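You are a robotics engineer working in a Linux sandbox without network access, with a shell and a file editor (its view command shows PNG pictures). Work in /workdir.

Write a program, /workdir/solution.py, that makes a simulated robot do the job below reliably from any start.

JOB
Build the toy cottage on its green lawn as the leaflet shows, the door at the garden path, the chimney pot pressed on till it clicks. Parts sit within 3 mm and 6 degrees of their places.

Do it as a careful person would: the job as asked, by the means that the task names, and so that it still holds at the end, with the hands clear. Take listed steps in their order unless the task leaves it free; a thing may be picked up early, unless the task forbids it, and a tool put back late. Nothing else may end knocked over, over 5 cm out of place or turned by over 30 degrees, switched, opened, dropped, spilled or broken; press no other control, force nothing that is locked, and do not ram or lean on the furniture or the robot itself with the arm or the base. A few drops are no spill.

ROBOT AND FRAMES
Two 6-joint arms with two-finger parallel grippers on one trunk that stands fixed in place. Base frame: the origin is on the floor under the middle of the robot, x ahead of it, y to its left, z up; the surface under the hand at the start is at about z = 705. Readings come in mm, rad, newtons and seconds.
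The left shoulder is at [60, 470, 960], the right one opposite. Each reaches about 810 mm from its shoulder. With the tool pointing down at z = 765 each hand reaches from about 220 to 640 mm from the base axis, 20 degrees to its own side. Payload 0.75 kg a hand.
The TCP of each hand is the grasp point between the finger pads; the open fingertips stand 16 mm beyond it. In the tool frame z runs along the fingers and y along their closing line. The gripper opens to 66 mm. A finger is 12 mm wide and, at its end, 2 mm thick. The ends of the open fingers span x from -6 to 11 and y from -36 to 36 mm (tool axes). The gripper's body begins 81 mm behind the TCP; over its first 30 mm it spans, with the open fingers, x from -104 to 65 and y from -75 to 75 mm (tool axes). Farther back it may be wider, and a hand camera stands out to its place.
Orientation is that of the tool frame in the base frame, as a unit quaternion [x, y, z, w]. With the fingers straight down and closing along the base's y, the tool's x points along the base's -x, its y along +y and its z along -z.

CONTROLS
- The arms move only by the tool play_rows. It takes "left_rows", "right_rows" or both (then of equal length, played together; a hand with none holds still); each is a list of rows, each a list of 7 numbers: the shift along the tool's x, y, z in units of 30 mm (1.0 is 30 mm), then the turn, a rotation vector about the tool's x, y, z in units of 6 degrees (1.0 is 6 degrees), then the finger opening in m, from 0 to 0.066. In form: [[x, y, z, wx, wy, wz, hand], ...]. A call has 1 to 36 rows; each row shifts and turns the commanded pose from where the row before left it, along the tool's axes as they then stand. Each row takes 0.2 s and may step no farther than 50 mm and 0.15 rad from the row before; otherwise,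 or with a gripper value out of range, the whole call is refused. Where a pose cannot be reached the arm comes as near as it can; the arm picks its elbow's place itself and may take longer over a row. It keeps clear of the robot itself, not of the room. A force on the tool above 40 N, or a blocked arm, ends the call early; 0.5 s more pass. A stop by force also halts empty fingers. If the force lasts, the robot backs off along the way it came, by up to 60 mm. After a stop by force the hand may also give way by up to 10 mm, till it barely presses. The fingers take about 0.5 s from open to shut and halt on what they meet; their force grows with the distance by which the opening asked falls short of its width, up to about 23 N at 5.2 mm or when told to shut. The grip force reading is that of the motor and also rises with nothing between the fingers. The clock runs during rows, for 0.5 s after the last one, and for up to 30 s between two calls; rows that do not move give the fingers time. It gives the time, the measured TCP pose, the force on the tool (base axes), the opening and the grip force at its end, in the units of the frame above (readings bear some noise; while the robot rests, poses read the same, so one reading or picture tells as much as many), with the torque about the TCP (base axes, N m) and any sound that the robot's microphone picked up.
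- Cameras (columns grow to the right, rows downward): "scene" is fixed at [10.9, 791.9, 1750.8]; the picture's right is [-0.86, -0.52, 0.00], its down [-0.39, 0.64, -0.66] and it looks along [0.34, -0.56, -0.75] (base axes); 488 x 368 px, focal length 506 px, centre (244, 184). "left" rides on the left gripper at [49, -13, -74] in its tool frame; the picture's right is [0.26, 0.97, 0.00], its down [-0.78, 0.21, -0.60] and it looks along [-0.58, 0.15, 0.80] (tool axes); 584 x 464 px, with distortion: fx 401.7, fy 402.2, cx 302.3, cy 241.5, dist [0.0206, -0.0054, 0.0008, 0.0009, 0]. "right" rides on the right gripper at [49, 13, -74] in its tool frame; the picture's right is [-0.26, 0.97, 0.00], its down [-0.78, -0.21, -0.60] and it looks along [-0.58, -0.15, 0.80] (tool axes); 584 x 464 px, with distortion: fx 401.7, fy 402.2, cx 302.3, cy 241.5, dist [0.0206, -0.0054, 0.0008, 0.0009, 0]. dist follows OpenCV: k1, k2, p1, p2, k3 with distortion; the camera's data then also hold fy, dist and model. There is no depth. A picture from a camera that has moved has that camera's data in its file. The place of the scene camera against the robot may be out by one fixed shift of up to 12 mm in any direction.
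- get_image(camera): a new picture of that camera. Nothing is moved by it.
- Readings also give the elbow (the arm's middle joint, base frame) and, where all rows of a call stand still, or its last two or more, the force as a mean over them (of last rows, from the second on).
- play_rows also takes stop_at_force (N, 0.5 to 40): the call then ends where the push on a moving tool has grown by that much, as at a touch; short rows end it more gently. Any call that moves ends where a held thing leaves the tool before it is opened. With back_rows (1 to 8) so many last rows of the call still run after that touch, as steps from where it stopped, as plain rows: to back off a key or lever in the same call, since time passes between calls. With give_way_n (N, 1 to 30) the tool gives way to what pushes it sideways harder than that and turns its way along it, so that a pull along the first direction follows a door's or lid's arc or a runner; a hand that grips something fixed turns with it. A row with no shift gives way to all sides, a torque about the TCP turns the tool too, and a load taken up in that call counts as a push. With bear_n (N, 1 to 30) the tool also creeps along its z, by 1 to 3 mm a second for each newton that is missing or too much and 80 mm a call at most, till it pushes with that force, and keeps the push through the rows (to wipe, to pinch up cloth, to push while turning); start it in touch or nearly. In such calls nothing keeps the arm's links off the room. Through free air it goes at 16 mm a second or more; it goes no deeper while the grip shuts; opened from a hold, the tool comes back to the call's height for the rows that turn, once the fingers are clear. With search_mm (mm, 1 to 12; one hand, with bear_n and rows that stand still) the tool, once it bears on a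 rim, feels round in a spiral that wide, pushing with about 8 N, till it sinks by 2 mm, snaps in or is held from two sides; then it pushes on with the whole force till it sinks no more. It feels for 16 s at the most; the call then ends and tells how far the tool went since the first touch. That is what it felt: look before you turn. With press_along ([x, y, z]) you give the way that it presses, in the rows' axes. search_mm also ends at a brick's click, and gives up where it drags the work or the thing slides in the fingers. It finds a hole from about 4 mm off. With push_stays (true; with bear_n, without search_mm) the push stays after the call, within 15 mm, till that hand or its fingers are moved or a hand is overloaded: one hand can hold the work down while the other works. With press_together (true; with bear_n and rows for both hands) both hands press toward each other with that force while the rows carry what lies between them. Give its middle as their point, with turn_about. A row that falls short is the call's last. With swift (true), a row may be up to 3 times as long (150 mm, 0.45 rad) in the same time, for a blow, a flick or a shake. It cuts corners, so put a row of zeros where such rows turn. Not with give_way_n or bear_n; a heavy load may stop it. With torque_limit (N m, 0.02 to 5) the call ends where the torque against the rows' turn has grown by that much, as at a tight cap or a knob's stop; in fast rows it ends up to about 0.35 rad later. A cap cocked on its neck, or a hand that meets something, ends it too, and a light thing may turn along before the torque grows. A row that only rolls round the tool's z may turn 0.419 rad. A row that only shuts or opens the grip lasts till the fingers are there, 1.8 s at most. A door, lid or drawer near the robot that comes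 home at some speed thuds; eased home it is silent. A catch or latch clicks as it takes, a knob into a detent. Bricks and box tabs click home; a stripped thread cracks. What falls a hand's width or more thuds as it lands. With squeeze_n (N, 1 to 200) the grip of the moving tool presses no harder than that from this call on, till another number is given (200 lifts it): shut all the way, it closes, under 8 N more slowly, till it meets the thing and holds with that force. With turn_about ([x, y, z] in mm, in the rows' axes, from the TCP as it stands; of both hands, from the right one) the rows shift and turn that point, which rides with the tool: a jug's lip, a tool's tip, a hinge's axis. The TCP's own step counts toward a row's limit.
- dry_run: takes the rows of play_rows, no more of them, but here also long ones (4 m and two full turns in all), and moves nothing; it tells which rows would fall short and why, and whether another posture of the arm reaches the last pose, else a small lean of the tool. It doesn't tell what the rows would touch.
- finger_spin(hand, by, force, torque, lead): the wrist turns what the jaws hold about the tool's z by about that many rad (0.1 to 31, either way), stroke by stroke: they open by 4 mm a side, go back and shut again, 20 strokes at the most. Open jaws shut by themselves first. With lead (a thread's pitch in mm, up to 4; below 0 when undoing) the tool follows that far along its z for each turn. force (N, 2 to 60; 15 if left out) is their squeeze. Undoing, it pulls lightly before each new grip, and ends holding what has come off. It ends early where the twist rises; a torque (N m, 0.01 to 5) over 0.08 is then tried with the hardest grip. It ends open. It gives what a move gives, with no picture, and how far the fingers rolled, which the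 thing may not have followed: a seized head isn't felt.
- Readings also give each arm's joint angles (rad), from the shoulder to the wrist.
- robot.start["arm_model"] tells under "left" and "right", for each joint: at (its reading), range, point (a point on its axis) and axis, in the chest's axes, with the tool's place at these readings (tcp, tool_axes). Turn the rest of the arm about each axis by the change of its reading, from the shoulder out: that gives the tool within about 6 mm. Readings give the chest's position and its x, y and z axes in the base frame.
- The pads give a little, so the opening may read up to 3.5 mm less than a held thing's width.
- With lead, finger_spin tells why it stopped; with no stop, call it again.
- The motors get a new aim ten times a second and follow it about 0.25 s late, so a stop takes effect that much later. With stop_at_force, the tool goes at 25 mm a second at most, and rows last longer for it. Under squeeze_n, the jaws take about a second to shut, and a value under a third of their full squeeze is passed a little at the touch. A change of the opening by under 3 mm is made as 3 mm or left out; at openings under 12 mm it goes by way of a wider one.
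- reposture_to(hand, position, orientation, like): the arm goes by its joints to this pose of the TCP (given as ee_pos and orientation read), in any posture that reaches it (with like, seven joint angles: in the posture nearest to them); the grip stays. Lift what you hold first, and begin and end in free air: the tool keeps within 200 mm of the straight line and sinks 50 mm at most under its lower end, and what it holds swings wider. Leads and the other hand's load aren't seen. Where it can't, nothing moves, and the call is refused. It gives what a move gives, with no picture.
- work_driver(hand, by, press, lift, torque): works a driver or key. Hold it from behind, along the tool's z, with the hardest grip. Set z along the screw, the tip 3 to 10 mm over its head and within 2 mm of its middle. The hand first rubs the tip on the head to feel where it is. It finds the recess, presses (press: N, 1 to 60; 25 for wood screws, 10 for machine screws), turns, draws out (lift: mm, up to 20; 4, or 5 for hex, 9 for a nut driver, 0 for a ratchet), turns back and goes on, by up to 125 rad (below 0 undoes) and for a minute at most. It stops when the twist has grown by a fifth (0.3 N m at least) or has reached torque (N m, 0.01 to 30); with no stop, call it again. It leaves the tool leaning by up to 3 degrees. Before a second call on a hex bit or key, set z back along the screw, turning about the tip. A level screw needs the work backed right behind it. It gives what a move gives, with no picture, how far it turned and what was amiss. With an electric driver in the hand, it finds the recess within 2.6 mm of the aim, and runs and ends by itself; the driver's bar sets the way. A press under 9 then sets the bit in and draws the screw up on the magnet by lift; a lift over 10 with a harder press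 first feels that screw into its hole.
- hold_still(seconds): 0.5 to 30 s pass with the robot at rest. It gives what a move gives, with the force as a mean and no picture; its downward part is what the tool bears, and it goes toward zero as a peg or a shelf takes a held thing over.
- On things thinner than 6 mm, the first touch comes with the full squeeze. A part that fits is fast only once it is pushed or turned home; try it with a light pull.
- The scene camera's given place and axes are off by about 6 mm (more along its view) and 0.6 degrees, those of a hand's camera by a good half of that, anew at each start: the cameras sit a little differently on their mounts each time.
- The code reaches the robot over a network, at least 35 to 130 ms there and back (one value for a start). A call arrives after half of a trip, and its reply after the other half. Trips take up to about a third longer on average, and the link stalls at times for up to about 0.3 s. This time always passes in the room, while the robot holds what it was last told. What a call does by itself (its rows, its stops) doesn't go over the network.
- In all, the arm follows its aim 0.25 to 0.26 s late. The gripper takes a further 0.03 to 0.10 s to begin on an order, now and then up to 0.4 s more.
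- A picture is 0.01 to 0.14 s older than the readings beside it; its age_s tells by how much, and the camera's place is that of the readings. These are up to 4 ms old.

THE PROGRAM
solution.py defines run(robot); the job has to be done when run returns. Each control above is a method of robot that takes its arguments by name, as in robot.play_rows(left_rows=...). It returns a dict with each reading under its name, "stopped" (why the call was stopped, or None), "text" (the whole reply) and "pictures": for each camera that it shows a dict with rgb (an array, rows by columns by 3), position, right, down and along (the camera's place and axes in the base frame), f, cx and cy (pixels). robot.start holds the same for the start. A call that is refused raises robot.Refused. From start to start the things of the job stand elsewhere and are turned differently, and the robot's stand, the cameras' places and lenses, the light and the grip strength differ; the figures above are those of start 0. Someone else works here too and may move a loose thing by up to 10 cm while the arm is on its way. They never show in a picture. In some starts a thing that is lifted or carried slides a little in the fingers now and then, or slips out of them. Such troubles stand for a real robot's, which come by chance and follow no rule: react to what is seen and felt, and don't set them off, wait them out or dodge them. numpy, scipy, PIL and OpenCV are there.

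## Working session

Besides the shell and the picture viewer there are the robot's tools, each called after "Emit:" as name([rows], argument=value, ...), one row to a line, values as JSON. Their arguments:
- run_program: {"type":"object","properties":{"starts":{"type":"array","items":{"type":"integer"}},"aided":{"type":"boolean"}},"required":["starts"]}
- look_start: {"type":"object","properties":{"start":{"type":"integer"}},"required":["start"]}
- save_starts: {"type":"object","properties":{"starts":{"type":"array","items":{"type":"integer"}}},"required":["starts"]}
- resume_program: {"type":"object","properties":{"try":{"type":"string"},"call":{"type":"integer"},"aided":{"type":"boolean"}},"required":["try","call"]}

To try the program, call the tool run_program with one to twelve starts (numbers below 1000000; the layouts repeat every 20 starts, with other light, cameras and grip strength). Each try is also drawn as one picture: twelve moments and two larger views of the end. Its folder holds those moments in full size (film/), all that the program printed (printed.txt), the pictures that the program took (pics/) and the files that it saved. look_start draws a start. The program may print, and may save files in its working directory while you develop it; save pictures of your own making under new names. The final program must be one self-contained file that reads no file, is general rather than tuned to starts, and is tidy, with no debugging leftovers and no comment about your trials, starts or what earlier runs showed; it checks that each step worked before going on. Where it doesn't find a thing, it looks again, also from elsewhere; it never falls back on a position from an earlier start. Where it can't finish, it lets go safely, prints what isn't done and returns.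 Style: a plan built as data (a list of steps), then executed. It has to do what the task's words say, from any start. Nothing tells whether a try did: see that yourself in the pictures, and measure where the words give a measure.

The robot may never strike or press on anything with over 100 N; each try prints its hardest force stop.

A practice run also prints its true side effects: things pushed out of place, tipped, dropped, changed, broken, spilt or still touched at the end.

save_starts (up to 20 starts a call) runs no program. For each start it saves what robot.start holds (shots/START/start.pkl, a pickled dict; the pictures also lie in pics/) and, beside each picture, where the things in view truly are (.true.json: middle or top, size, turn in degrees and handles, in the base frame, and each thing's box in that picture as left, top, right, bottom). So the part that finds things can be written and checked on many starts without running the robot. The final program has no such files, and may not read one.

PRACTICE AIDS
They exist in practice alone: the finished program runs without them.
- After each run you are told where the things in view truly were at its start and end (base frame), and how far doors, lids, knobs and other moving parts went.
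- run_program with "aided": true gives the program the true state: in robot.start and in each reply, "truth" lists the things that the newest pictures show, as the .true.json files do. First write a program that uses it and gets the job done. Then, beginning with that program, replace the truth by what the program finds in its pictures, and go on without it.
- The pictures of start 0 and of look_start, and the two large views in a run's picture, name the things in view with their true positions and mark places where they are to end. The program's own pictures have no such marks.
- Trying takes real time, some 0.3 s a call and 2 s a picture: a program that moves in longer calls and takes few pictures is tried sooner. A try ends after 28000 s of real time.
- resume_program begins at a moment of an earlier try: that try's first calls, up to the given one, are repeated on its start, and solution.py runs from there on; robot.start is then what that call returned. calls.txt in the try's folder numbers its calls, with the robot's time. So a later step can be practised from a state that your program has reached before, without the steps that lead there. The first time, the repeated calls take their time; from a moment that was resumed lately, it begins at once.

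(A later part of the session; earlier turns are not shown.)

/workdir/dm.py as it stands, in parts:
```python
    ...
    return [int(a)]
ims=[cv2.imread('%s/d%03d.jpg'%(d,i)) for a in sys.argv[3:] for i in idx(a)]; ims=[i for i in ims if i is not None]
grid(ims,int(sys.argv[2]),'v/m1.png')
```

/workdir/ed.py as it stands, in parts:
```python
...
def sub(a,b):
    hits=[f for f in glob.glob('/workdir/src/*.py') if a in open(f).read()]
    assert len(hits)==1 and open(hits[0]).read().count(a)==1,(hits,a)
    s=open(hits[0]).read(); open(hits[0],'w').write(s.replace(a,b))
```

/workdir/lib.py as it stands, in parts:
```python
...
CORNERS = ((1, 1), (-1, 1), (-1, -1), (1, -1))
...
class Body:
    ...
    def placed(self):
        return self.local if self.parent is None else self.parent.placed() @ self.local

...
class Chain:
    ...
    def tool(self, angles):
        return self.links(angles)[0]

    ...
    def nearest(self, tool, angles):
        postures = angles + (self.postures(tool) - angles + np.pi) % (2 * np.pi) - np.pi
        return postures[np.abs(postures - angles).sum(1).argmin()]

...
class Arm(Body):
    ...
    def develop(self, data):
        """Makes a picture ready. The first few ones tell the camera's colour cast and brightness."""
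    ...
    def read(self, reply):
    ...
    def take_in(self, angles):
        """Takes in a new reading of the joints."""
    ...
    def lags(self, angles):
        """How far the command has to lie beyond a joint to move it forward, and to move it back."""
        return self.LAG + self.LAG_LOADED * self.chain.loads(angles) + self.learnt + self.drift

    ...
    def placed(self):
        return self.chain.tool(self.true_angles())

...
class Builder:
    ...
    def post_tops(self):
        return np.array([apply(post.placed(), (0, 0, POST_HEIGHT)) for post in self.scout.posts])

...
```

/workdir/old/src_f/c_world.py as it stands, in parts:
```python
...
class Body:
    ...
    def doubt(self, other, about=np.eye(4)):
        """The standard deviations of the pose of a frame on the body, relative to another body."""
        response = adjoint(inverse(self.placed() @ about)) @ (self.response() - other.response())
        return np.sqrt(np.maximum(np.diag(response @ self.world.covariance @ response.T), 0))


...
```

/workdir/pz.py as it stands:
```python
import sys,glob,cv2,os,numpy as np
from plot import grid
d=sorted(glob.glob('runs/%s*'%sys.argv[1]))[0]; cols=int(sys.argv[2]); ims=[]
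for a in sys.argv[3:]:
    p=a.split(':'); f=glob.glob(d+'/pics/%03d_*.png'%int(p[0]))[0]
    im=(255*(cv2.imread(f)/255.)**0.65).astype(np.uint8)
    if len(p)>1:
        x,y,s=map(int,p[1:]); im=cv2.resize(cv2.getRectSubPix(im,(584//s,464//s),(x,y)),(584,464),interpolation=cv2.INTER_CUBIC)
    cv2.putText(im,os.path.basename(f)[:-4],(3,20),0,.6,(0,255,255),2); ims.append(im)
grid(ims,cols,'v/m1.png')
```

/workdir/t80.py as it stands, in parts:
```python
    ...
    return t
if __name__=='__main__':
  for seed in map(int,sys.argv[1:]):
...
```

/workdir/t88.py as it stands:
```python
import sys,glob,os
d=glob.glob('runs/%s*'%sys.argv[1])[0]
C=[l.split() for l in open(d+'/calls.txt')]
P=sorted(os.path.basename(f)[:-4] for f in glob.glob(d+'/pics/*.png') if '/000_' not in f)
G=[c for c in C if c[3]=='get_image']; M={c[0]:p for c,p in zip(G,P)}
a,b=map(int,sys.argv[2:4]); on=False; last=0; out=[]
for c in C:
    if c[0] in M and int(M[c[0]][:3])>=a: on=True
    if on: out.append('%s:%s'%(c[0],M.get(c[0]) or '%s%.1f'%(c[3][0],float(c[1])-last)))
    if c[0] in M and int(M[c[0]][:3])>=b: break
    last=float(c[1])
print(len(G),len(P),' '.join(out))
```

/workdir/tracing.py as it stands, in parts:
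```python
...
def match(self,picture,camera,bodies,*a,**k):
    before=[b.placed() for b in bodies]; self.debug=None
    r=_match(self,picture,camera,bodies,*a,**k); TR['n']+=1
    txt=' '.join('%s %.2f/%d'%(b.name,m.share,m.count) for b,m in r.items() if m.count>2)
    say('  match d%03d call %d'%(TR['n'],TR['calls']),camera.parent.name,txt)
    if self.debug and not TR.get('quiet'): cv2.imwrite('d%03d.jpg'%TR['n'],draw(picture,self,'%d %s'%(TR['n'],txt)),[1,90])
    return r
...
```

View /workdir/v/m1.png

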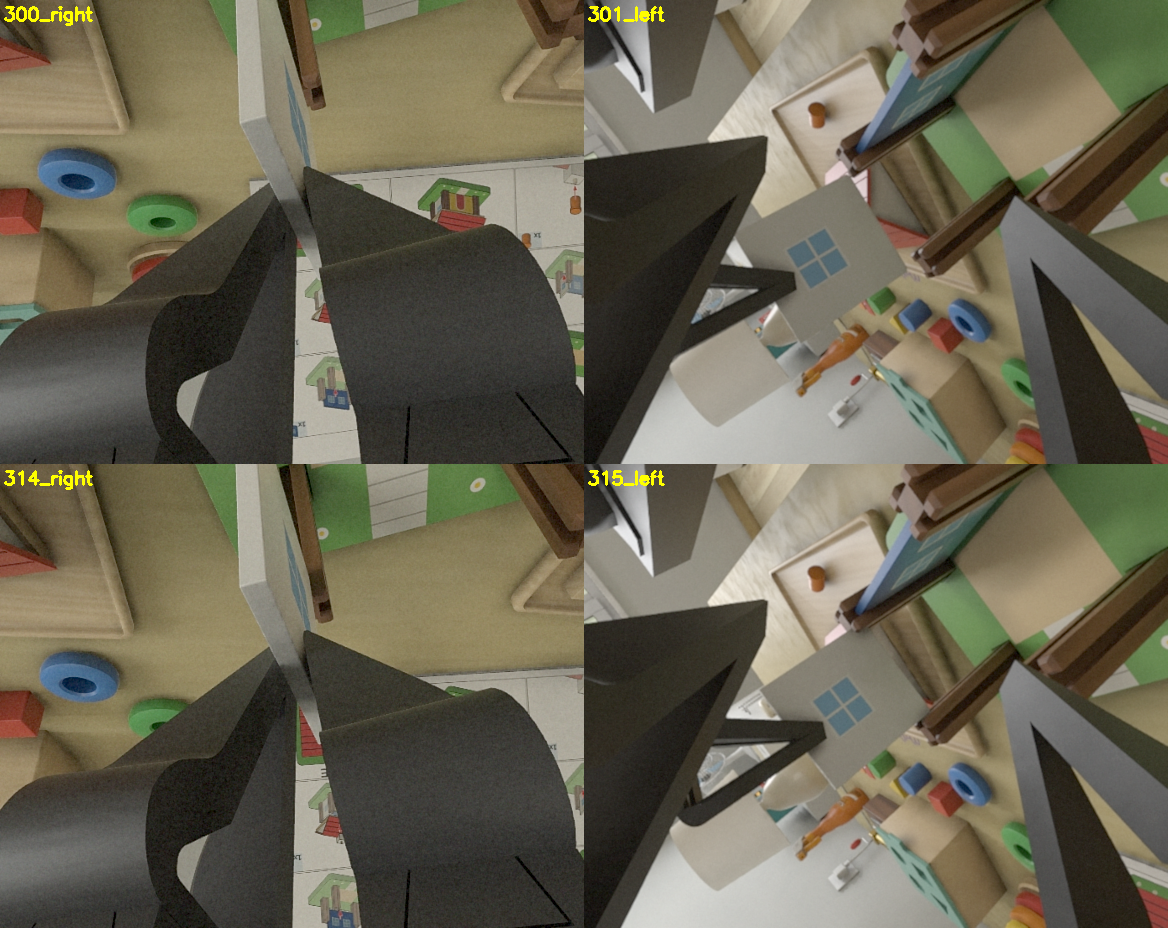

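```bash
cd /workdir && cat runs/053_start6009/printed.txt; python3 t88.py 048_start6009 400 460; python3 pz.py 053_start6009 2 425 426 425:310:230:3 426:310:110:3
```

```text
left [[507.9, 50.2, 880.4], [0.965, 0.148, 0.215, -0.007], [-12.8, 12.6, 19.5], 4.0, 33.0]
right [[521.5, -86.7, 863.7], [0.759, -0.581, -0.262, -0.134], [-3.4, -2.7, 0.9], 65.9, 0.0]
grooved corner post [572.0, -49.0, 761.0] 103.0 2
grooved corner post [493.0, -66.0, 761.0] -77.0 1
grooved corner post [471.0, 41.0, 761.0] -77.0 4
grooved corner post [548.0, 58.0, 761.0] -77.0 3
cottage blue window pa [561.0, 4.0, 766.0] -77.0 2
cottage short side pan [532.0, -57.0, 765.0] 12.0 1
cottage short side pan [512.0, 45.0, 847.0] -167.0 2
cottage yellow door pa [459.0, 343.0, 748.0] -86.0 0
124 124 357:401_left 358:402_right 359:p1.5 360:404_left 361:405_right 362:p1.3 363:p1.1 364:p1.2 365:p1.0 366:410_left 367:411_right 368:p1.2 369:p1.0 370:p1.1 371:p1.1 372:p1.0 373:p1.3 374:p1.2 375:p1.2 376:p1.2 377:p1.2 378:p1.1 379:p1.0 380:425_left 381:426_right 382:p1.5 383:p1.6 384:p2.0 385:p1.5 386:p1.2 387:p1.2 388:p1.2 389:p1.2 390:p1.0 391:p1.0 392:p1.0 393:p0.9 394:p1.2 395:p1.0 396:p1.0 397:p1.0 398:p1.2 399:p1.4 400:p1.6 401:p1.2 402:p1.2 403:p1.2 404:p1.2 405:p1.2 406:p1.0 407:p1.2 408:p1.2 409:p1.0 410:p1.0 411:p1.0 412:p1.0 413:p1.0 414:p1.2 415:p1.1 416:r0.8 417:p1.2 418:p1.8 419:p1.8 420:p1.8 421:p1.8 422:p1.8 423:r1.7 424:r0.9 425:p1.2 426:r1.2 427:r1.2 428:r1.3 429:p1.2 430:478_left
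```

View /workdir/v/m1.png

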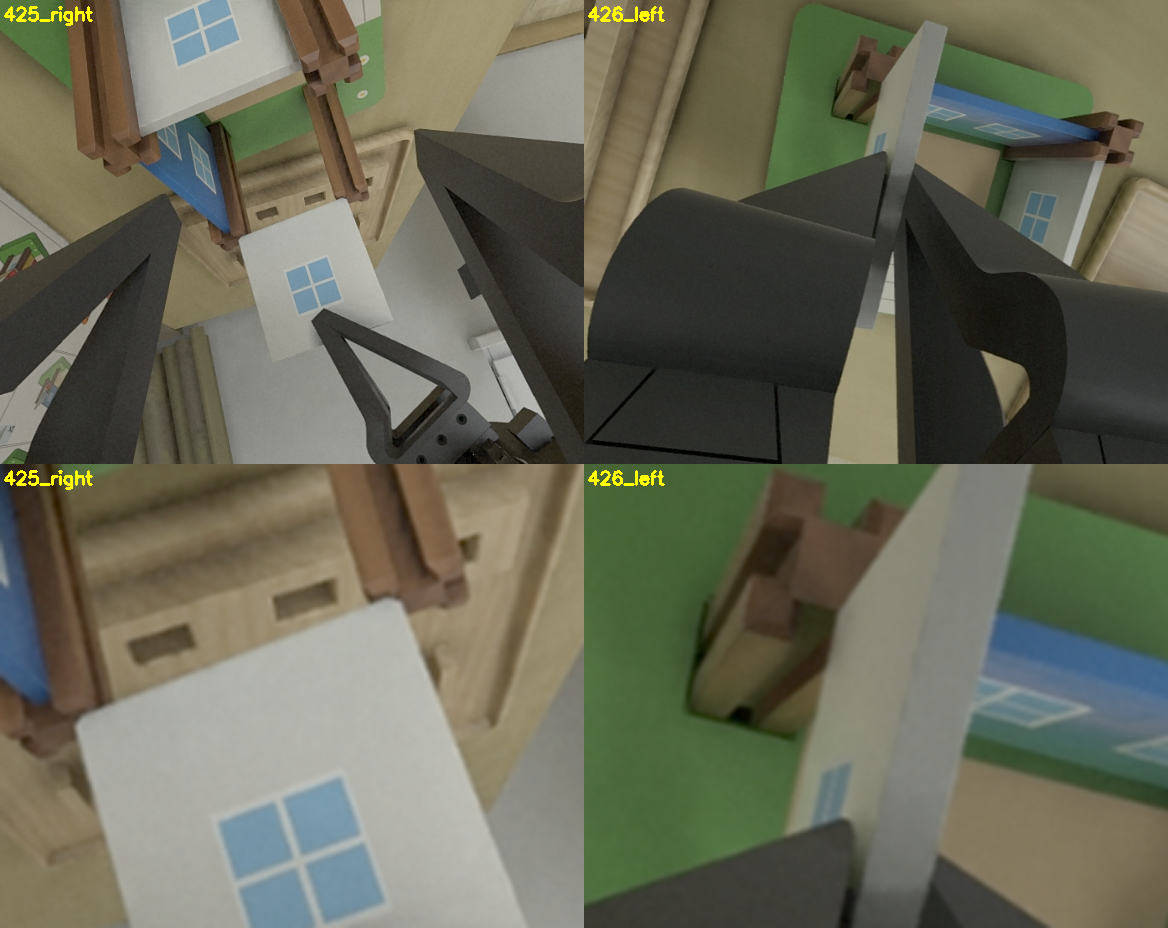

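```bash
cd /workdir && cat replay.py; echo ------; cat fake.py; echo -----; cat dev.py; echo ----; cat aid.py; cat runs/048_start6009/pics/410_left.json; ls runs/048_start6009/ ; ls runs/048_start6009/pics | head -20; ls shots | head -50; nproc
```

```text
"""Replays a recorded try through the program that made it (open loop), to look at its state."""
import pickle,glob,json,sys,os,numpy as np
from PIL import Image
class Stop(BaseException): pass
class Replay:
    class Refused(Exception): pass
    def __init__(s,run):
        s.d=os.path.abspath(sorted(glob.glob('/workdir/runs/%s*'%run))[0]); n=int(s.d.split('start')[-1])
        s.start=pickle.load(open(f'/workdir/shots/{n}/start.pkl','rb')); s.R=pickle.load(open(s.d+'/raw.pkl','rb')); s.i=0
        s.pics=sorted(p for p in glob.glob(s.d+'/pics/*.json') if '/000_' not in p and 'true' not in p); s.p=0
    def get_image(s,camera):
        r=s.R[s.i]; assert r[0]=='shoot' and r[1]==camera,(s.i,r[0]); s.i+=1
        f=s.pics[s.p]; s.p+=1; d=json.load(open(f)); d['rgb']=np.array(Image.open(f[:-4]+'png').convert('RGB')); return {'pictures':{camera:d}}
    def __getattr__(s,c):
        def f(**k):
            r=s.R[s.i]
            if c=='reposture_to' and (r[0]!=c or np.abs(np.subtract(k['position'],r[1]['position'])).max()>3): raise s.Refused('no')
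            assert r[0]==c,(s.i,r[0],c); s.i+=1; return dict(r[2],text='')
        return f
def load(run):
    rb=Replay(run); os.makedirs('/tmp/rp',exist_ok=True); os.chdir('/tmp/rp'); G={}; exec(compile(open(rb.d+'/solution.py').read(),'solution','exec'),G); G['TR']['quiet']=1; return rb,G
------
from fit import *
LAY=pickle.load(open('layouts.pkl','rb'))
class Fake:
    def __init__(s,n):
        s.start=pickle.load(open(f'shots/{n}/start.pkl','rb')); s.start['truth']=LAY[n]
def say(*a): print(*a)
def truth(robot,name): return [t for t in robot.start['truth'] if name in t['name']]
def true_pose(t,dz=0): return pose((t['centre'][0],t['centre'][1],t['foot_top_z'][0]+dz),about_z(t['yaw']*DEG))
def put(arm,posture): arm.angles=arm.angles+posture-arm.true_angles()
-----
import pickle,json,time,glob,sys
from plot import *
def draw(picture,world,title='',scale=1.0,o=None):
    im=(255*(picture.rgb.clip(0,255)[...,::-1]/255.)**0.65).astype(np.uint8).copy()
    im=cv2.resize(im,None,fx=scale,fy=scale,interpolation=cv2.INTER_CUBIC)
    o,f=o or world.debug[:2]
    for p,k in zip(o.pixels,f):
        q=tuple(np.round(((p+.5)*scale-.5)*16).astype(int)); cv2.circle(im,q,14,(255,255,0) if k else (0,0,255),-1,cv2.LINE_AA,4)
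    cv2.putText(im,title,(3,14),0,.45,(0,255,255)); return im
np.set_printoptions(precision=2,suppress=True,linewidth=170)

def yaw_of(frame): return np.arctan2(frame[1, 0], frame[0, 0])
def _doubt(self, other, about=np.eye(4)):
    response = adjoint(inverse(self.placed() @ about)) @ (self.response() - other.response())
    return np.sqrt(np.maximum(np.diag(response @ self.world.covariance @ response.T), 0))
Body.doubt=_doubt
----
def aid_setup(robot,pot=True):
    job=Scout(Rig(robot)); rig=job.rig; sp=spreads(1,.3,.3,1)
    job.lawn.put(None,true_pose(truth(robot,'lawn')[0],22),sp)
    tr=max(truth(robot,'tray'),key=lambda t:t['centre'][1]); job.rack.put(None,true_pose(tr),sp)
    job.roof.put(None,true_pose(truth(robot,'roof')[0]),sp)
    rig.back=job.rack.local[0,3]+150
    for t in truth(robot,'pot'):
        job.pot.put(None,pose(t['centre'],about_z(t['yaw']*DEG)@about_y(t['tilt']*DEG))@shift(z=-12),spreads(1,1,2,2))
    return job
{"position": [500.6, 71.4, 973.6], "right": [0.5002, -0.8538, 0.1443], "down": [-0.8641, -0.4814, 0.1471], "along": [-0.0561, -0.1983, -0.9786], "f": 401.7, "cx": 302.3, "cy": 241.5, "fy": 402.2, "dist": [0.0206, -0.0054, 0.0008, 0.0009, 0], "model": "radial", "age_s": 0.113}calls.txt
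film
film.png
pics
printed.txt
solution.py
000_left.json
000_left.png
000_right.json
000_right.png
000_scene.json
000_scene.png
002_left.json
002_left.png
004_left.json
004_left.png
007_right.json
007_right.png
009_right.json
009_right.png
011_left.json
011_left.png
014_left.json
014_left.png
019_left.json
019_left.png
0
1
10
11
113
12
13
14
15
16
17
18
19
2
200
3
4
5
6
7
8
9
2
```

Emit:
save_starts(starts=[6004,6008,6009])

```text
shots/6004: start.pkl, pics/000_scene.true.json, pics/000_right.true.json, pics/000_left.true.json
shots/6008: start.pkl, pics/000_scene.true.json, pics/000_right.true.json, pics/000_left.true.json
shots/6009: start.pkl, pics/000_scene.true.json, pics/000_right.true.json, pics/000_left.true.json
```

```bash
cd /workdir && cat > ghost.py <<'E'
"""Runs the estimator of the current sources over the pictures of a try made by a final build."""
import pickle,glob,json,sys,os,numpy as np
from PIL import Image
class Stop(BaseException): pass
def load(run,last,patch=None,out='/tmp/gh'):
    d=os.path.abspath(sorted(glob.glob('/workdir/runs/%s*'%run))[0]); n=int(d.split('start')[-1])
    src=''.join(open(f).read() for f in sorted(glob.glob('/workdir/src/*.py')))+open('/workdir/dev.py').read().replace('from plot import *','')
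    os.makedirs(out,exist_ok=True); G={}; exec(compile(src,'lib','exec'),G)
    pics=sorted(p for p in glob.glob(d+'/pics/*.json') if '/000_' not in p and 'true' not in p)
    S=dict(p=0,n=0,num=0); G['S']=S
    G['note']=print; G['tw']=lambda t: np.r_[t[:3],t[3:]/G['DEG']]
    class Robot:
        class Refused(Exception): pass
        start=pickle.load(open(f'/workdir/shots/{n}/start.pkl','rb'))
    Rig,Arm,World=G['Rig'],G['Arm'],G['World']
    def steer(s,arm,goals): arm.take_in(goals[-1]); arm.aim=goals[-1]
    def command(s,arm,aim): arm.take_in(aim-arm.lags(aim).mean(0)); arm.aim=aim
    def grip(s,arm,opening,newtons=200):
        arm.asked=float(opening); new=opening if opening else (arm.held.width if arm.held else arm.opening-12)-(1.1 if newtons>10 else 0.2)
        for way,f in zip((1,-1),arm.fingers): f.local=G['shift'](y=way*(new-arm.opening)/2)@f.local
        arm.opening=new
    def shoot(s,arm):
        f=pics[S['p']]; S['num']=int(os.path.basename(f).split('_')[0])
        if S['num']>last: raise Stop()
        assert arm.name in os.path.basename(f),(f,arm.name)
        S['p']+=1; dd=json.load(open(f)); dd['rgb']=np.array(Image.open(f[:-4]+'png').convert('RGB'))
        arm.picture=arm.develop(dd); new=arm.chain.nearest(arm.picture.given@G['inverse'](arm.mounts[0]),arm.angles)
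        jump=G['gap'](arm.chain.tool(new),arm.chain.tool(arm.angles))
        if jump[0]>6: print('   JUMP',S['num'],jump)
        arm.take_in(new); return arm.picture
    Rig.steer,Rig.command,Rig.grip,Rig.shoot=steer,command,grip,shoot
    Rig.play=lambda *a,**k: None
    _m=World.match
    def match(s,picture,camera,bodies,*a,**k):
        s.debug=None; r=_m(s,picture,camera,bodies,*a,**k); S['n']+=1
        txt=' '.join('%s %.2f/%d'%(b.name,m.share,m.count) for b,m in r.items() if m.count>2)
        print('  match d%03d pic %d'%(S['n'],S['num']),camera.parent.name,txt)
        if s.debug: G['cv2'].imwrite(out+'/d%03d.jpg'%S['n'],G['draw'](picture,s,'%d %s'%(S['n'],txt)),[1,92])
        return r
    World.match=match
    return Robot(),G
if __name__=='__main__':
    rb,G=load(sys.argv[1],int(sys.argv[2]),out='/tmp/gh_'+sys.argv[1][-4:])
    try: G['run'](rb)
    except Stop: pass
E
(OMP_NUM_THREADS=1 timeout 560 python3 ghost.py 048_start6009 427 > /tmp/g6009.txt 2>&1 &  OMP_NUM_THREADS=1 timeout 560 python3 ghost.py 048_start6004 343 > /tmp/g6004.txt 2>&1; wait); grep -n 'JUMP\|=====\|Assert\|Gave' /tmp/g6009.txt /tmp/g6004.txt | head -70
```

```text
/tmp/g6009.txt:3:===== find the rack
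/tmp/g6009.txt:4:   JUMP 2 (np.float64(7.500255471422846), np.float64(0.0057068488379056715))
/tmp/g6009.txt:11:===== find the roof
/tmp/g6009.txt:12:   JUMP 7 (np.float64(7.229889766888332), np.float64(0.011413772361325849))
/tmp/g6009.txt:16:   JUMP 9 (np.float64(7.073102295962482), np.float64(0.010939287702874183))
/tmp/g6009.txt:20:===== find the lawn
/tmp/g6009.txt:21:   JUMP 11 (np.float64(15.106731297289517), np.float64(0.031066418459654))
/tmp/g6009.txt:27:   JUMP 14 (np.float64(16.6932261352704), np.float64(0.025289897026520555))
/tmp/g6009.txt:32:===== stand post 1 in a socket
/tmp/g6009.txt:34:   JUMP 19 (np.float64(6.120595091239065), np.float64(0.003162060894923886))
/tmp/g6009.txt:40:   JUMP 34 (np.float64(17.361098068728328), np.float64(0.0323768395300944))
/tmp/g6009.txt:42:   JUMP 41 (np.float64(8.402640710732472), np.float64(0.024643693151182144))
/tmp/g6009.txt:53:   JUMP 66 (np.float64(12.172559931447044), np.float64(0.0186119242253038))
/tmp/g6009.txt:55:   JUMP 67 (np.float64(10.46960886834128), np.float64(0.02069487382201767))
/tmp/g6009.txt:77:===== stand post 2 in a socket
/tmp/g6009.txt:79:   JUMP 99 (np.float64(11.006060525454236), np.float64(0.02880218899700983))
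/tmp/g6009.txt:86:   JUMP 115 (np.float64(9.993521678870502), np.float64(0.014255485897402805))
/tmp/g6009.txt:88:   JUMP 116 (np.float64(8.907851963480235), np.float64(0.011585385285065697))
/tmp/g6009.txt:113:===== stand post 3 in a socket
/tmp/g6009.txt:115:   JUMP 160 (np.float64(8.834339981252796), np.float64(0.012238055794255928))
/tmp/g6009.txt:122:   JUMP 175 (np.float64(9.138595649824277), np.float64(0.01828640264913118))
/tmp/g6009.txt:124:   JUMP 176 (np.float64(10.7398060594309), np.float64(0.015842005934192684))
/tmp/g6009.txt:146:===== stand post 4 in a socket
/tmp/g6009.txt:148:   JUMP 208 (np.float64(11.179577251376422), np.float64(0.017155831640189082))
/tmp/g6009.txt:155:   JUMP 223 (np.float64(10.098531931049996), np.float64(0.016310175988991014))
/tmp/g6009.txt:157:   JUMP 224 (np.float64(10.069059132153667), np.float64(0.017078239953025636))
/tmp/g6009.txt:179:===== slide in the back wall
/tmp/g6009.txt:181:   JUMP 257 (np.float64(7.67180882168469), np.float64(0.015971841148273356))
/tmp/g6009.txt:189:   JUMP 272 (np.float64(11.196650254745885), np.float64(0.020878861400092916))
/tmp/g6009.txt:191:   JUMP 273 (np.float64(7.901125727371284), np.float64(0.01069049790382302))
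/tmp/g6009.txt:213:===== slide in one side wall
/tmp/g6009.txt:215:   JUMP 309 (np.float64(8.127743005234402), np.float64(0.025710906498996523))
/tmp/g6009.txt:222:   JUMP 322 (np.float64(9.608095119400383), np.float64(0.0176087365626016))
/tmp/g6009.txt:224:   JUMP 326 (np.float64(9.866129164117545), np.float64(0.02610884543480249))
/tmp/g6009.txt:231:   JUMP 353 (np.float64(7.317930593759962), np.float64(0.012927804140743931))
/tmp/g6009.txt:233:   JUMP 354 (np.float64(8.06900580198978), np.float64(0.012331407605449755))
/tmp/g6009.txt:270:===== slide in the other side wall
/tmp/g6009.txt:272:   JUMP 387 (np.float64(9.560115420738601), np.float64(0.023398441611687696))
/tmp/g6009.txt:279:   JUMP 401 (np.float64(9.275975297226292), np.float64(0.022131690724439722))
/tmp/g6009.txt:281:   JUMP 402 (np.float64(11.469828889124551), np.float64(0.017414627455392354))
/tmp/g6004.txt:3:===== find the rack
/tmp/g6004.txt:4:   JUMP 2 (np.float64(6.070663289684314), np.float64(0.028099749991313927))
/tmp/g6004.txt:8:   JUMP 4 (np.float64(7.560098474398429), np.float64(0.022279598238376466))
/tmp/g6004.txt:12:===== find the roof
/tmp/g6004.txt:13:   JUMP 7 (np.float64(6.506926323094237), np.float64(0.013177850826239873))
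/tmp/g6004.txt:17:   JUMP 9 (np.float64(10.012898871382342), np.float64(0.027859289718578713))
/tmp/g6004.txt:21:===== find the lawn
/tmp/g6004.txt:27:   JUMP 14 (np.float64(10.342798289138244), np.float64(0.02295470108188415))
/tmp/g6004.txt:33:===== stand post 1 in a socket
/tmp/g6004.txt:35:   JUMP 18 (np.float64(8.429401112039335), np.float64(0.02371201655246556))
/tmp/g6004.txt:45:   JUMP 36 (np.float64(13.696459786480709), np.float64(0.021062014159031937))
/tmp/g6004.txt:68:===== stand post 2 in a socket
/tmp/g6004.txt:70:   JUMP 71 (np.float64(7.024516027749339), np.float64(0.01412613283696158))
/tmp/g6004.txt:80:   JUMP 88 (np.float64(11.005811118382379), np.float64(0.014278985195583477))
/tmp/g6004.txt:82:   JUMP 89 (np.float64(7.618729421344029), np.float64(0.009483554069023197))
/tmp/g6004.txt:104:===== stand post 3 in a socket
/tmp/g6004.txt:106:   JUMP 116 (np.float64(7.103302732013322), np.float64(0.008402956495847743))
/tmp/g6004.txt:113:   JUMP 135 (np.float64(8.25767284931909), np.float64(0.018331181394438192))
/tmp/g6004.txt:140:===== stand post 4 in a socket
/tmp/g6004.txt:142:   JUMP 163 (np.float64(8.997068723465155), np.float64(0.018148937188726073))
/tmp/g6004.txt:150:   JUMP 176 (np.float64(8.869872144965127), np.float64(0.01771000520804932))
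/tmp/g6004.txt:152:   JUMP 178 (np.float64(10.326591545465865), np.float64(0.022266688538700705))
/tmp/g6004.txt:174:===== slide in the back wall
/tmp/g6004.txt:187:   JUMP 220 (np.float64(9.270389757470548), np.float64(0.02020244956297135))
/tmp/g6004.txt:189:   JUMP 221 (np.float64(7.82598850211823), np.float64(0.016008377877726323))
/tmp/g6004.txt:211:===== slide in one side wall
/tmp/g6004.txt:218:   JUMP 272 (np.float64(12.965424828351287), np.float64(0.02348273285774906))
/tmp/g6004.txt:220:   JUMP 277 (np.float64(10.2423804975016), np.float64(0.017178318042259052))
/tmp/g6004.txt:227:   JUMP 293 (np.float64(6.948886185424214), np.float64(0.013291430378383125))
```

```bash
cd /workdir && sed -n '270,$p' /tmp/g6009.txt | cut -c1-230; sed -n '211,$p' /tmp/g6004.txt | cut -c1-230
```

```text
===== slide in the other side wall
pickup left 1.2 [   7.5     0.     73.51   -0.   -156.     -0.  ]
   JUMP 387 (np.float64(9.560115420738601), np.float64(0.023398441611687696))
  match d141 pic 387 left yellow panel 0.86/7 white panel 1.00/63 finger 0.99/79 finger 0.90/72
  match d142 pic 389 left yellow panel 0.80/5 white panel 1.00/75 finger 0.99/79 finger 0.93/72
gripped 3.9 [-0.  0.  0. -0. -0.  0.]
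  match d143 pic 395 left yellow panel 1.00/9 white panel 0.97/86 finger 1.00/56 finger 0.80/38
put left 0.7 [ -8.03   0.12  73.17 175.75   0.14  37.9 ]
vantage [-0.48  0.99  0.72 -0.64  1.4   1.35]
   JUMP 401 (np.float64(9.275975297226292), np.float64(0.022131690724439722))
  match d144 pic 401 left lawn 0.99/73 post 0.67/42 post 0.95/18 white panel 1.00/32 blue panel 0.92/47 white panel 0.89/83 finger 0.98/56 finger 0.82/38
   JUMP 402 (np.float64(11.469828889124551), np.float64(0.017414627455392354))
  match d145 pic 402 right lawn 0.99/62 post 0.98/57 post 1.00/27 post 0.98/70 post 0.93/54 white panel 1.00/30 yellow panel 1.00/6 blue panel 1.00/21 white panel 0.45/88 finger 0.93/71 finger 0.97/69
  match d146 pic 404 left lawn 1.00/71 post 0.74/46 post 1.00/22 white panel 0.97/28 blue panel 0.98/50 white panel 0.94/86 finger 0.98/56 finger 0.82/38
  match d147 pic 405 right lawn 0.98/62 post 0.98/57 post 1.00/27 post 0.98/70 post 0.93/54 white panel 1.00/30 yellow panel 1.00/4 blue panel 1.00/21 white panel 0.53/87 finger 0.93/71 finger 0.97/69
align 0 [0.37 1.26 8.83 0.32 0.02 0.36]
  match d148 pic 410 left lawn 1.00/70 post 0.69/47 post 0.95/21 white panel 1.00/28 blue panel 0.98/53 white panel 0.94/86 finger 0.98/56 finger 0.82/38
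  match d149 pic 411 right lawn 0.95/62 post 0.97/57 post 1.00/27 post 0.98/70 post 0.96/53 white panel 1.00/30 blue panel 1.00/21 white panel 0.71/86 finger 0.93/71 finger 0.96/69
align 1 [0.12 0.17 0.48 0.34 0.29 0.04]
ease [ 0.35 -0.18  0.57 -0.13  0.07 -0.13] [ 0.1  0.1 -1.1]
ease [-0.03 -0.02  0.01 -0.15 -0.02  0.  ] [ 0.1  0.1 -1.1]
ease [ 0.04 -0.08 -0.02  0.56  0.46 -0.  ] [ 0.1  0.1 -1.1]
ease [ 0.04 -0.08 -0.04  0.47  0.33 -0.  ] [ 0.1  0.1 -1.1]
  match d150 pic 425 left lawn 0.98/74 post 0.62/39 post 0.59/24 white panel 1.00/36 blue panel 0.98/57 white panel 0.92/87 finger 0.98/56 finger 0.82/38
  match d151 pic 426 right lawn 0.97/62 post 1.00/53 post 0.97/28 post 0.96/65 post 0.83/53 white panel 1.00/31 blue panel 1.00/23 white panel 0.70/76 finger 0.93/71 finger 0.97/69
entered [ 1.9   0.31 72.69  0.28  0.   -0.19]
lower [-0.01  0.    0.    0.    0.   -0.  ] [ 0.1  0.1 -1.1]
lower [-0.01  0.   -0.    0.    0.   -0.  ] [ 0.1  0.1 -1.1]
lower [-0.  0. -0.  0.  0. -0.] [ 0.1  0.1 -1.1]
lower [-0.  0. -0.  0.  0. -0.] [ 0.1  0.1 -1.1]
===== slide in one side wall
pickup left 1.9 [  33.5    0.    69.9   -0.  -132.    -0. ]
  match d112 pic 255 left white panel 1.00/62 yellow panel 0.96/53 white panel 1.00/6 finger 0.92/78 finger 0.79/71
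  match d113 pic 257 left white panel 1.00/73 yellow panel 0.98/66 finger 0.96/78 finger 0.76/71
gripped 3.9 [-0.04  0.04 -0.   -0.01 -0.01  0.  ]
  match d114 pic 264 left white panel 1.00/74 yellow panel 0.93/55 white panel 1.00/7 finger 0.98/60 finger 0.73/40
relay 1.2 [  0.18  -0.    76.93   0.   156.    -0.  ]
   JUMP 272 (np.float64(12.965424828351287), np.float64(0.02348273285774906))
  match d115 pic 272 left lawn 1.00/61 post 0.89/25 white panel 1.00/72 blue panel 0.78/26 roof 0.78/27 finger 0.97/60 finger 0.83/40
   JUMP 277 (np.float64(10.2423804975016), np.float64(0.017178318042259052))
  match d116 pic 277 right post 1.00/5 post 0.78/15 white panel 0.98/52 yellow panel 0.81/21 white panel 0.54/3 finger 0.96/49 finger 0.94/66
  match d117 pic 279 right post 0.88/7 post 1.00/18 white panel 0.94/73 yellow panel 0.90/19 white panel 0.85/13 finger 0.97/35 finger 0.89/70
gripped 3.9 [ 0.01  0.01  0.01 -0.    0.   -0.  ]
  match d118 pic 287 right post 0.90/5 post 0.94/21 white panel 0.87/77 yellow panel 0.92/26 white panel 0.83/15 finger 0.83/39 finger 0.84/56
put right 0.2 [ -1.33  -0.06  77.29 176.1    0.02 -36.64]
vantage [ 0.69  0.44  1.9   1.26  0.86 -1.07]
   JUMP 293 (np.float64(6.948886185424214), np.float64(0.013291430378383125))
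  match d119 pic 293 right lawn 1.00/35 post 0.93/27 post 0.94/15 white panel 0.92/77 roof 0.94/17 finger 0.78/39 finger 1.00/56
  match d120 pic 294 left lawn 1.00/109 post 0.79/36 post 0.62/63 post 0.56/38 post 0.97/36 white panel 0.56/76 blue panel 0.86/35 roof 0.95/43 finger 0.84/67 finger 1.00/63
  match d121 pic 296 right lawn 1.00/27 post 1.00/28 post 1.00/11 white panel 0.89/78 roof 1.00/13 finger 0.80/39 finger 1.00/56
  match d122 pic 297 left lawn 1.00/109 post 0.74/36 post 0.66/63 post 0.56/38 post 0.97/36 white panel 0.67/84 blue panel 0.86/34 roof 0.91/34 finger 0.91/67 finger 1.00/58
align 0 [1.67 0.69 5.96 0.28 0.18 0.36]
  match d123 pic 300 right lawn 1.00/32 post 1.00/30 post 1.00/13 white panel 0.83/78 roof 1.00/12 finger 0.80/38 finger 1.00/56
  match d124 pic 301 left lawn 0.99/109 post 0.78/35 post 0.66/63 post 0.59/37 post 0.97/37 white panel 0.59/83 blue panel 0.91/34 roof 0.93/28 finger 0.88/67 finger 1.00/56
align 1 [0.18 0.25 1.3  0.01 0.25 0.09]
ease [-0.06 -0.15 -0.04 -0.22  0.28  0.23] [-1.   0.  -0.3]
ease [ 0.03 -0.01  0.03 -0.07  0.21  0.  ] [-1.   0.  -0.3]
ease [-0.16  0.05 -0.14  0.   -0.78 -0.06] [-1.   0.  -0.3]
ease [-0.08 -0.01 -0.09 -0.01 -0.44 -0.04] [-1.   0.  -0.3]
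  match d125 pic 314 right lawn 1.00/61 post 0.96/42 post 1.00/18 white panel 0.93/71 roof 1.00/14 finger 0.80/38 finger 0.98/56
  match d126 pic 315 left lawn 0.99/110 post 0.75/35 post 0.75/48 post 0.55/36 post 0.95/36 white panel 0.75/61 blue panel 0.83/34 roof 0.77/8 finger 0.79/67 finger 1.00/54
entered [-1.11  0.68 73.19  0.07 -0.24  0.4 ]
lower [-0. -0. -0. -0.  0. -0.] [-1.   0.  -0.3]
lower [-0.  0. -0. -0.  0. -0.] [-1.   0.  -0.3]
lower [-0.  0. -0. -0.  0. -0.] [-1.   0.  -0.3]
lower [ 0.  0. -0. -0.  0. -0.] [-1.   0.  -0.3]
  match d127 pic 341 left lawn 0.41/101 post 0.06/47 post 0.44/46 post 0.05/37 post 0.92/39 white panel 0.37/31 blue panel 0.09/34 roof 0.89/35 finger 0.90/67 finger 0.95/38
  match d128 pic 341 left lawn 0.40/101 post 0.44/46 post 0.87/39 white panel 0.37/31 roof 0.89/35 finger 0.90/67 finger 0.95/38
  match d129 pic 342 right lawn 0.24/105 post 0.84/72 post 0.73/22 white panel 1.00/40 roof 0.89/8 finger 0.84/69 finger 1.00/76
  match d130 pic 342 right post 0.00/9 post 0.96/70 post 1.00/23 white panel 0.96/43 roof 0.78/8 finger 0.84/69 finger 1.00/76
SEATED white panel True [-0.21  0.78  5.94 -1.93  0.07  1.91] [0.58 0.34 0.38 0.24 0.66 0.36]
```

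```bash
cd /workdir && cat > gm.py <<'E'
import sys,cv2,numpy as np
cols=int(sys.argv[2]); ims=[]
for a in sys.argv[3:]:
    p=a.split(':'); im=cv2.imread('/tmp/gh_%s/d%03d.jpg'%(sys.argv[1],int(p[0])))
    if len(p)>1:
        x,y,z=map(float,p[1:]); M=np.array([[z,0,292-z*x],[0,z,232-z*y]]); im=cv2.warpAffine(im,M,(584,464),flags=cv2.INTER_CUBIC)
    cv2.putText(im,p[0],(3,455),0,.6,(0,255,255),2); ims.append(im)
while len(ims)%cols: ims.append(ims[0]*0)
cv2.imwrite('v/m1.png',np.vstack([np.hstack(ims[i:i+cols]) for i in range(0,len(ims),cols)]))
E
python3 gm.py 6009 2 145:320:260:2 149:320:240:2 148:310:140:2 151:320:240:2
```

```text
(no output)
```

View /workdir/v/m1.png

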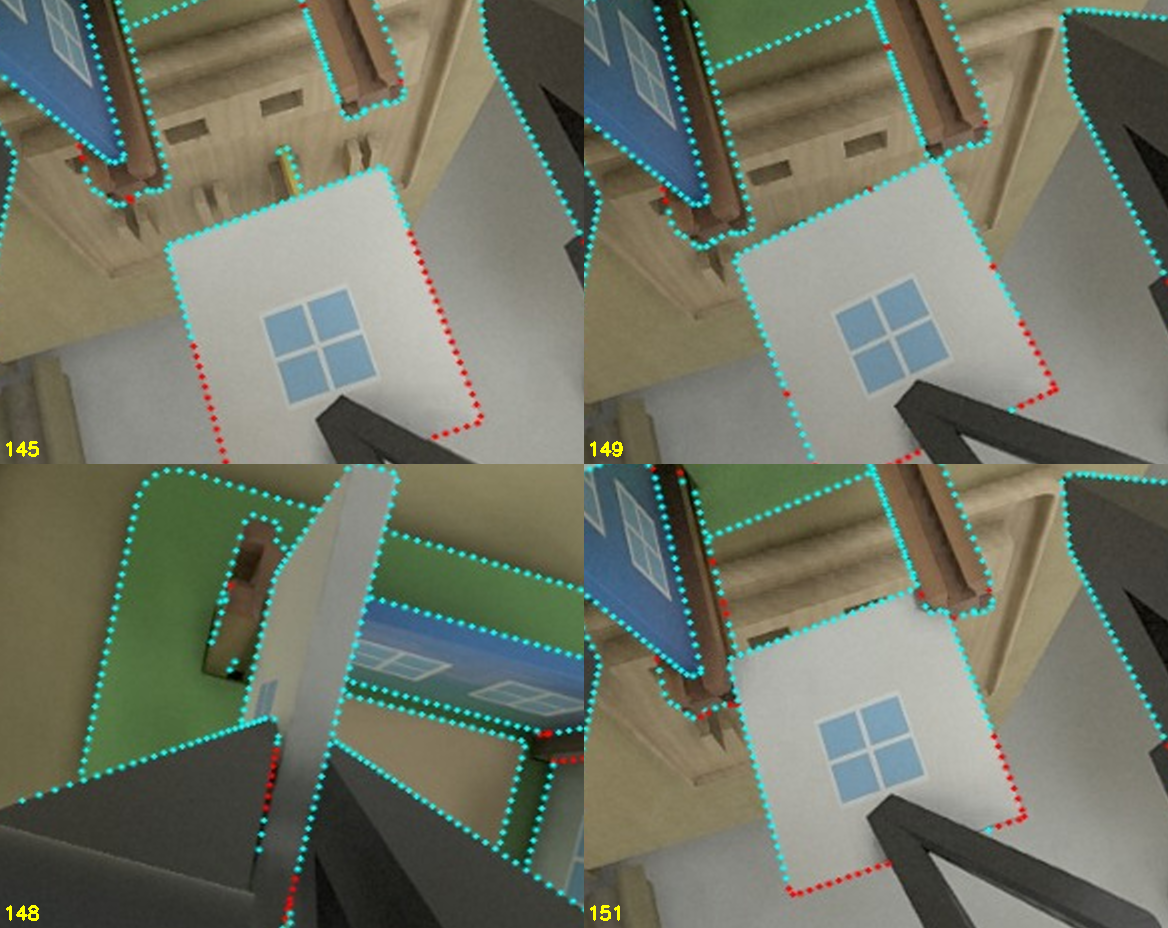

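```bash
cd /workdir && cat > t89.py <<'E'
import sys,ghost,numpy as np
rb,G=ghost.load(sys.argv[1],int(sys.argv[2]),out='/tmp/gh_'+sys.argv[1][-4:])
B=G['Builder']; _w=B.watch
def watch(s,arm):
    _w(s,arm); lawn=s.scout.lawn.placed(); inv,ap=G['inverse'],G['apply']
    if 'panel' in arm.held.name:
        t=ap(inv(lawn),s.post_tops()); f=np.array([ap(p.local,(0,0,0)) for p in s.scout.posts]); h=arm.held.shape.high[0]
        print('  TOPS',np.round(t,1).tolist(),'FEET',np.round(f,1).tolist())
        print('  CORNERS',np.round(ap(inv(lawn)@arm.held.placed(),np.array([(h,0,0),(-h,0,0)])),1).tolist(),'doubt',G['tw'](arm.held.doubt(s.scout.lawn)),'inhand',G['tw'](G['to_twist'](G['inverse'](arm.held.local))))
        print('  LAWN',lawn[:3,3],G['yaw_of'](lawn)/G['DEG'],'cams',[G['tw'](G['to_twist'](inv(a.mounts[0])@a.camera.local)) for a in s.rig.arms])
B.watch=watch
try: G['run'](rb)
except ghost.Stop: pass
E
(OMP_NUM_THREADS=1 timeout 560 python3 t89.py 048_start6009 427 > /tmp/g6009.txt 2>&1 &  OMP_NUM_THREADS=1 timeout 560 python3 t89.py 048_start6004 320 > /tmp/g6004.txt 2>&1; wait); sed -n '/the other side wall/,$p' /tmp/g6009.txt | grep -v 'match\|ease\|lower' | cut -c1-250; sed -n '/one side wall/,$p' /tmp/g6004.txt | grep -v 'match\|ease\|lower'| cut -c1-250; python3 t88.py 048_start6008 380 440;  python3 gm.py 6004 2 124:260:220:2 126:260:220:2 123:290:110:2 125:290:110:2
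```

```text
===== slide in the other side wall
pickup left 1.2 [   7.5     0.     73.51   -0.   -156.     -0.  ]
   JUMP 387 (np.float64(9.560115420738601), np.float64(0.023398441611687696))
gripped 3.9 [-0.  0.  0. -0. -0.  0.]
put left 0.7 [ -8.03   0.12  73.17 175.75   0.14  37.9 ]
vantage [-0.48  0.99  0.72 -0.64  1.4   1.35]
   JUMP 401 (np.float64(9.275975297226292), np.float64(0.022131690724439722))
   JUMP 402 (np.float64(11.469828889124551), np.float64(0.017414627455392354))
  TOPS [[55.1, 40.0, 83.1], [55.0, -40.4, 82.9], [-55.2, -40.0, 83.2], [-55.1, 40.3, 83.2]] FEET [[55.3, 39.6, -15.9], [55.5, -40.1, -16.1], [-55.2, -40.2, -15.8], [-55.1, 40.9, -15.8]]
  CORNERS [[-53.4, -35.7, 105.6], [-53.1, 33.3, 105.9]] doubt [0.29 0.24 0.22 0.15 0.28 0.18] inhand [   7.86   -0.07   72.85    0.24 -155.88   -0.2 ]
  LAWN [524.41  -5.19 727.11] -77.53152180822993 cams [array([-1.04,  1.22, -5.56, -0.06,  0.28, -0.05]), array([ 2.31,  0.94, -6.45,  0.43,  0.17,  0.37])]
  TOPS [[55.2, 40.0, 83.1], [55.1, -40.4, 82.9], [-55.2, -40.1, 83.2], [-55.1, 40.2, 83.2]] FEET [[55.3, 39.7, -15.9], [55.5, -40.1, -16.1], [-55.2, -40.2, -15.8], [-55.1, 40.9, -15.8]]
  CORNERS [[-54.0, -32.9, 95.0], [-53.5, 35.7, 102.0]] doubt [0.27 0.22 0.21 0.14 0.26 0.16] inhand [   7.82   -0.04   72.79    0.31 -155.92   -0.15]
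  LAWN [524.42  -5.15 727.11] -77.53467622027885 cams [array([-1.04,  1.22, -5.56, -0.06,  0.28, -0.05]), array([ 2.32,  0.94, -6.45,  0.43,  0.17,  0.37])]
align 0 [0.37 1.26 8.83 0.32 0.02 0.36]
  TOPS [[55.2, 40.0, 83.2], [55.1, -40.4, 82.9], [-55.2, -40.1, 83.2], [-55.1, 40.3, 83.2]] FEET [[55.3, 39.8, -15.8], [55.5, -40.1, -16.1], [-55.2, -40.3, -15.8], [-55.0, 40.9, -15.8]]
  CORNERS [[-55.3, -32.3, 86.7], [-55.2, 36.3, 94.0]] doubt [0.26 0.21 0.21 0.14 0.26 0.15] inhand [   7.79   -0.02   72.82    0.35 -155.96   -0.12]
  LAWN [524.41  -5.15 727.11] -77.53783565178296 cams [array([-1.04,  1.22, -5.56, -0.06,  0.29, -0.05]), array([ 2.32,  0.94, -6.45,  0.43,  0.17,  0.37])]
align 1 [0.12 0.17 0.48 0.34 0.29 0.04]
  TOPS [[55.3, 40.7, 83.2], [55.0, -40.5, 83.0], [-55.1, -41.1, 83.2], [-54.9, 42.4, 83.3]] FEET [[55.2, 39.9, -15.8], [55.5, -40.1, -16.0], [-55.2, -40.4, -15.8], [-55.1, 40.9, -15.7]]
  CORNERS [[-54.8, -36.4, 72.7], [-54.6, 32.6, 72.7]] doubt [0.33 0.22 0.22 0.15 0.32 0.17] inhand [   7.93   -0.01   72.75    0.4  -155.83   -0.11]
  LAWN [524.36  -5.17 727.11] -77.55967589461272 cams [array([-1.04,  1.22, -5.56, -0.06,  0.29, -0.05]), array([ 2.32,  0.94, -6.45,  0.43,  0.17,  0.37])]
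entered [ 1.9   0.31 72.69  0.28  0.   -0.19]
===== slide in one side wall
pickup left 1.9 [  33.5    0.    69.9   -0.  -132.    -0. ]
gripped 3.9 [-0.04  0.04 -0.   -0.01 -0.01  0.  ]
relay 1.2 [  0.18  -0.    76.93   0.   156.    -0.  ]
   JUMP 272 (np.float64(12.965424828351287), np.float64(0.02348273285774906))
   JUMP 277 (np.float64(10.2423804975016), np.float64(0.017178318042259052))
gripped 3.9 [ 0.01  0.01  0.01 -0.    0.   -0.  ]
put right 0.2 [ -1.33  -0.06  77.29 176.1    0.02 -36.64]
vantage [ 0.69  0.44  1.9   1.26  0.86 -1.07]
   JUMP 293 (np.float64(6.948886185424214), np.float64(0.013291430378383125))
  TOPS [[-55.4, 40.6, 82.8], [-55.5, -40.0, 82.9], [54.7, 40.6, 82.8], [55.2, -39.7, 83.1]] FEET [[-55.5, 40.1, -16.2], [-55.6, -40.5, -16.1], [55.0, 40.3, -16.2], [55.2, -39.8, -15.9]]
  CORNERS [[-54.8, -33.4, 108.6], [-55.2, 35.6, 108.6]] doubt [0.33 0.3  0.27 0.18 0.36 0.19] inhand [  1.54   0.03  76.81   0.01 156.39   0.19]
  LAWN [344.17 -17.36 726.92] 109.11508397997855 cams [array([ 0.68, -1.63, -7.64, -0.09, -0.02,  0.12]), array([-0.64, -2.12, -9.21, -0.15,  0.16, -0.28])]
  TOPS [[-55.4, 40.6, 82.7], [-55.4, -39.9, 82.9], [54.7, 40.6, 82.8], [55.2, -39.6, 83.1]] FEET [[-55.5, 40.2, -16.2], [-55.7, -40.5, -16.1], [55.0, 40.3, -16.2], [55.3, -39.8, -15.9]]
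  CORNERS [[-55.6, -36.9, 98.7], [-56.0, 31.8, 91.9]] doubt [0.29 0.27 0.24 0.17 0.32 0.18] inhand [  1.6    0.01  76.62   0.04 156.41   0.19]
  LAWN [344.25 -17.31 726.9 ] 109.09515819382975 cams [array([ 0.68, -1.6 , -7.72, -0.08, -0.02,  0.12]), array([-0.66, -2.12, -9.17, -0.14,  0.17, -0.29])]
align 0 [1.67 0.69 5.96 0.28 0.18 0.36]
  TOPS [[-55.4, 40.6, 82.8], [-55.4, -39.8, 82.9], [54.8, 40.6, 82.8], [55.2, -39.6, 83.1]] FEET [[-55.4, 40.2, -16.2], [-55.7, -40.6, -16.1], [54.9, 40.3, -16.2], [55.3, -39.9, -15.9]]
  CORNERS [[-55.0, -35.8, 94.5], [-55.1, 32.8, 87.2]] doubt [0.3  0.25 0.22 0.16 0.32 0.17] inhand [  1.84  -0.01  76.62   0.04 156.52   0.22]
  LAWN [344.27 -17.28 726.9 ] 109.0928180212509 cams [array([ 0.68, -1.58, -7.79, -0.07, -0.01,  0.12]), array([-0.68, -2.12, -9.14, -0.14,  0.17, -0.3 ])]
align 1 [0.18 0.25 1.3  0.01 0.25 0.09]
  TOPS [[-55.2, 41.1, 82.7], [-55.3, -42.4, 82.9], [55.1, 40.6, 82.8], [55.2, -39.4, 83.1]] FEET [[-55.4, 40.3, -16.3], [-55.7, -40.8, -16.1], [55.0, 40.3, -16.2], [55.3, -39.9, -15.9]]
  CORNERS [[-54.1, -33.4, 73.3], [-54.6, 35.6, 73.0]] doubt [0.37 0.27 0.3  0.15 0.37 0.18] inhand [  1.7   -0.01  76.67   0.05 156.42   0.23]
  LAWN [344.25 -17.02 726.89] 109.07929355180624 cams [array([ 0.68, -1.57, -7.83, -0.07, -0.01,  0.12]), array([-0.68, -2.12, -9.12, -0.14,  0.18, -0.31])]
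entered [-1.11  0.68 73.19  0.07 -0.24  0.4 ]
142 142 346:384_left 347:385_right 348:p1.5 349:387_left 350:388_right 351:p1.2 352:p1.0 353:391_left 354:392_right 355:p1.1 356:p0.9 357:p1.2 358:p1.1 359:p1.0 360:p1.1 361:p1.0 362:p1.1 363:p1.0 364:p1.1 365:p1.2 366:p1.0 367:p0.9 368:p1.1 369:408_left 370:409_right 371:p1.4 372:p1.7 373:p1.6 374:p1.2 375:p0.9 376:p1.2 377:p1.1 378:p1.4 379:p1.4 380:p0.9 381:p1.2 382:p1.2 383:p1.2 384:p1.1 385:p1.0 386:p0.9 387:p1.2 388:p1.2 389:p0.9 390:p1.0 391:p1.0 392:p0.9 393:p1.2 394:p0.9 395:p1.2 396:p1.2 397:p1.1 398:p1.0 399:p1.1 400:p1.2 401:p0.9 402:p1.0 403:p0.9 404:p1.0 405:p1.3 406:p2.2 407:448_right
```

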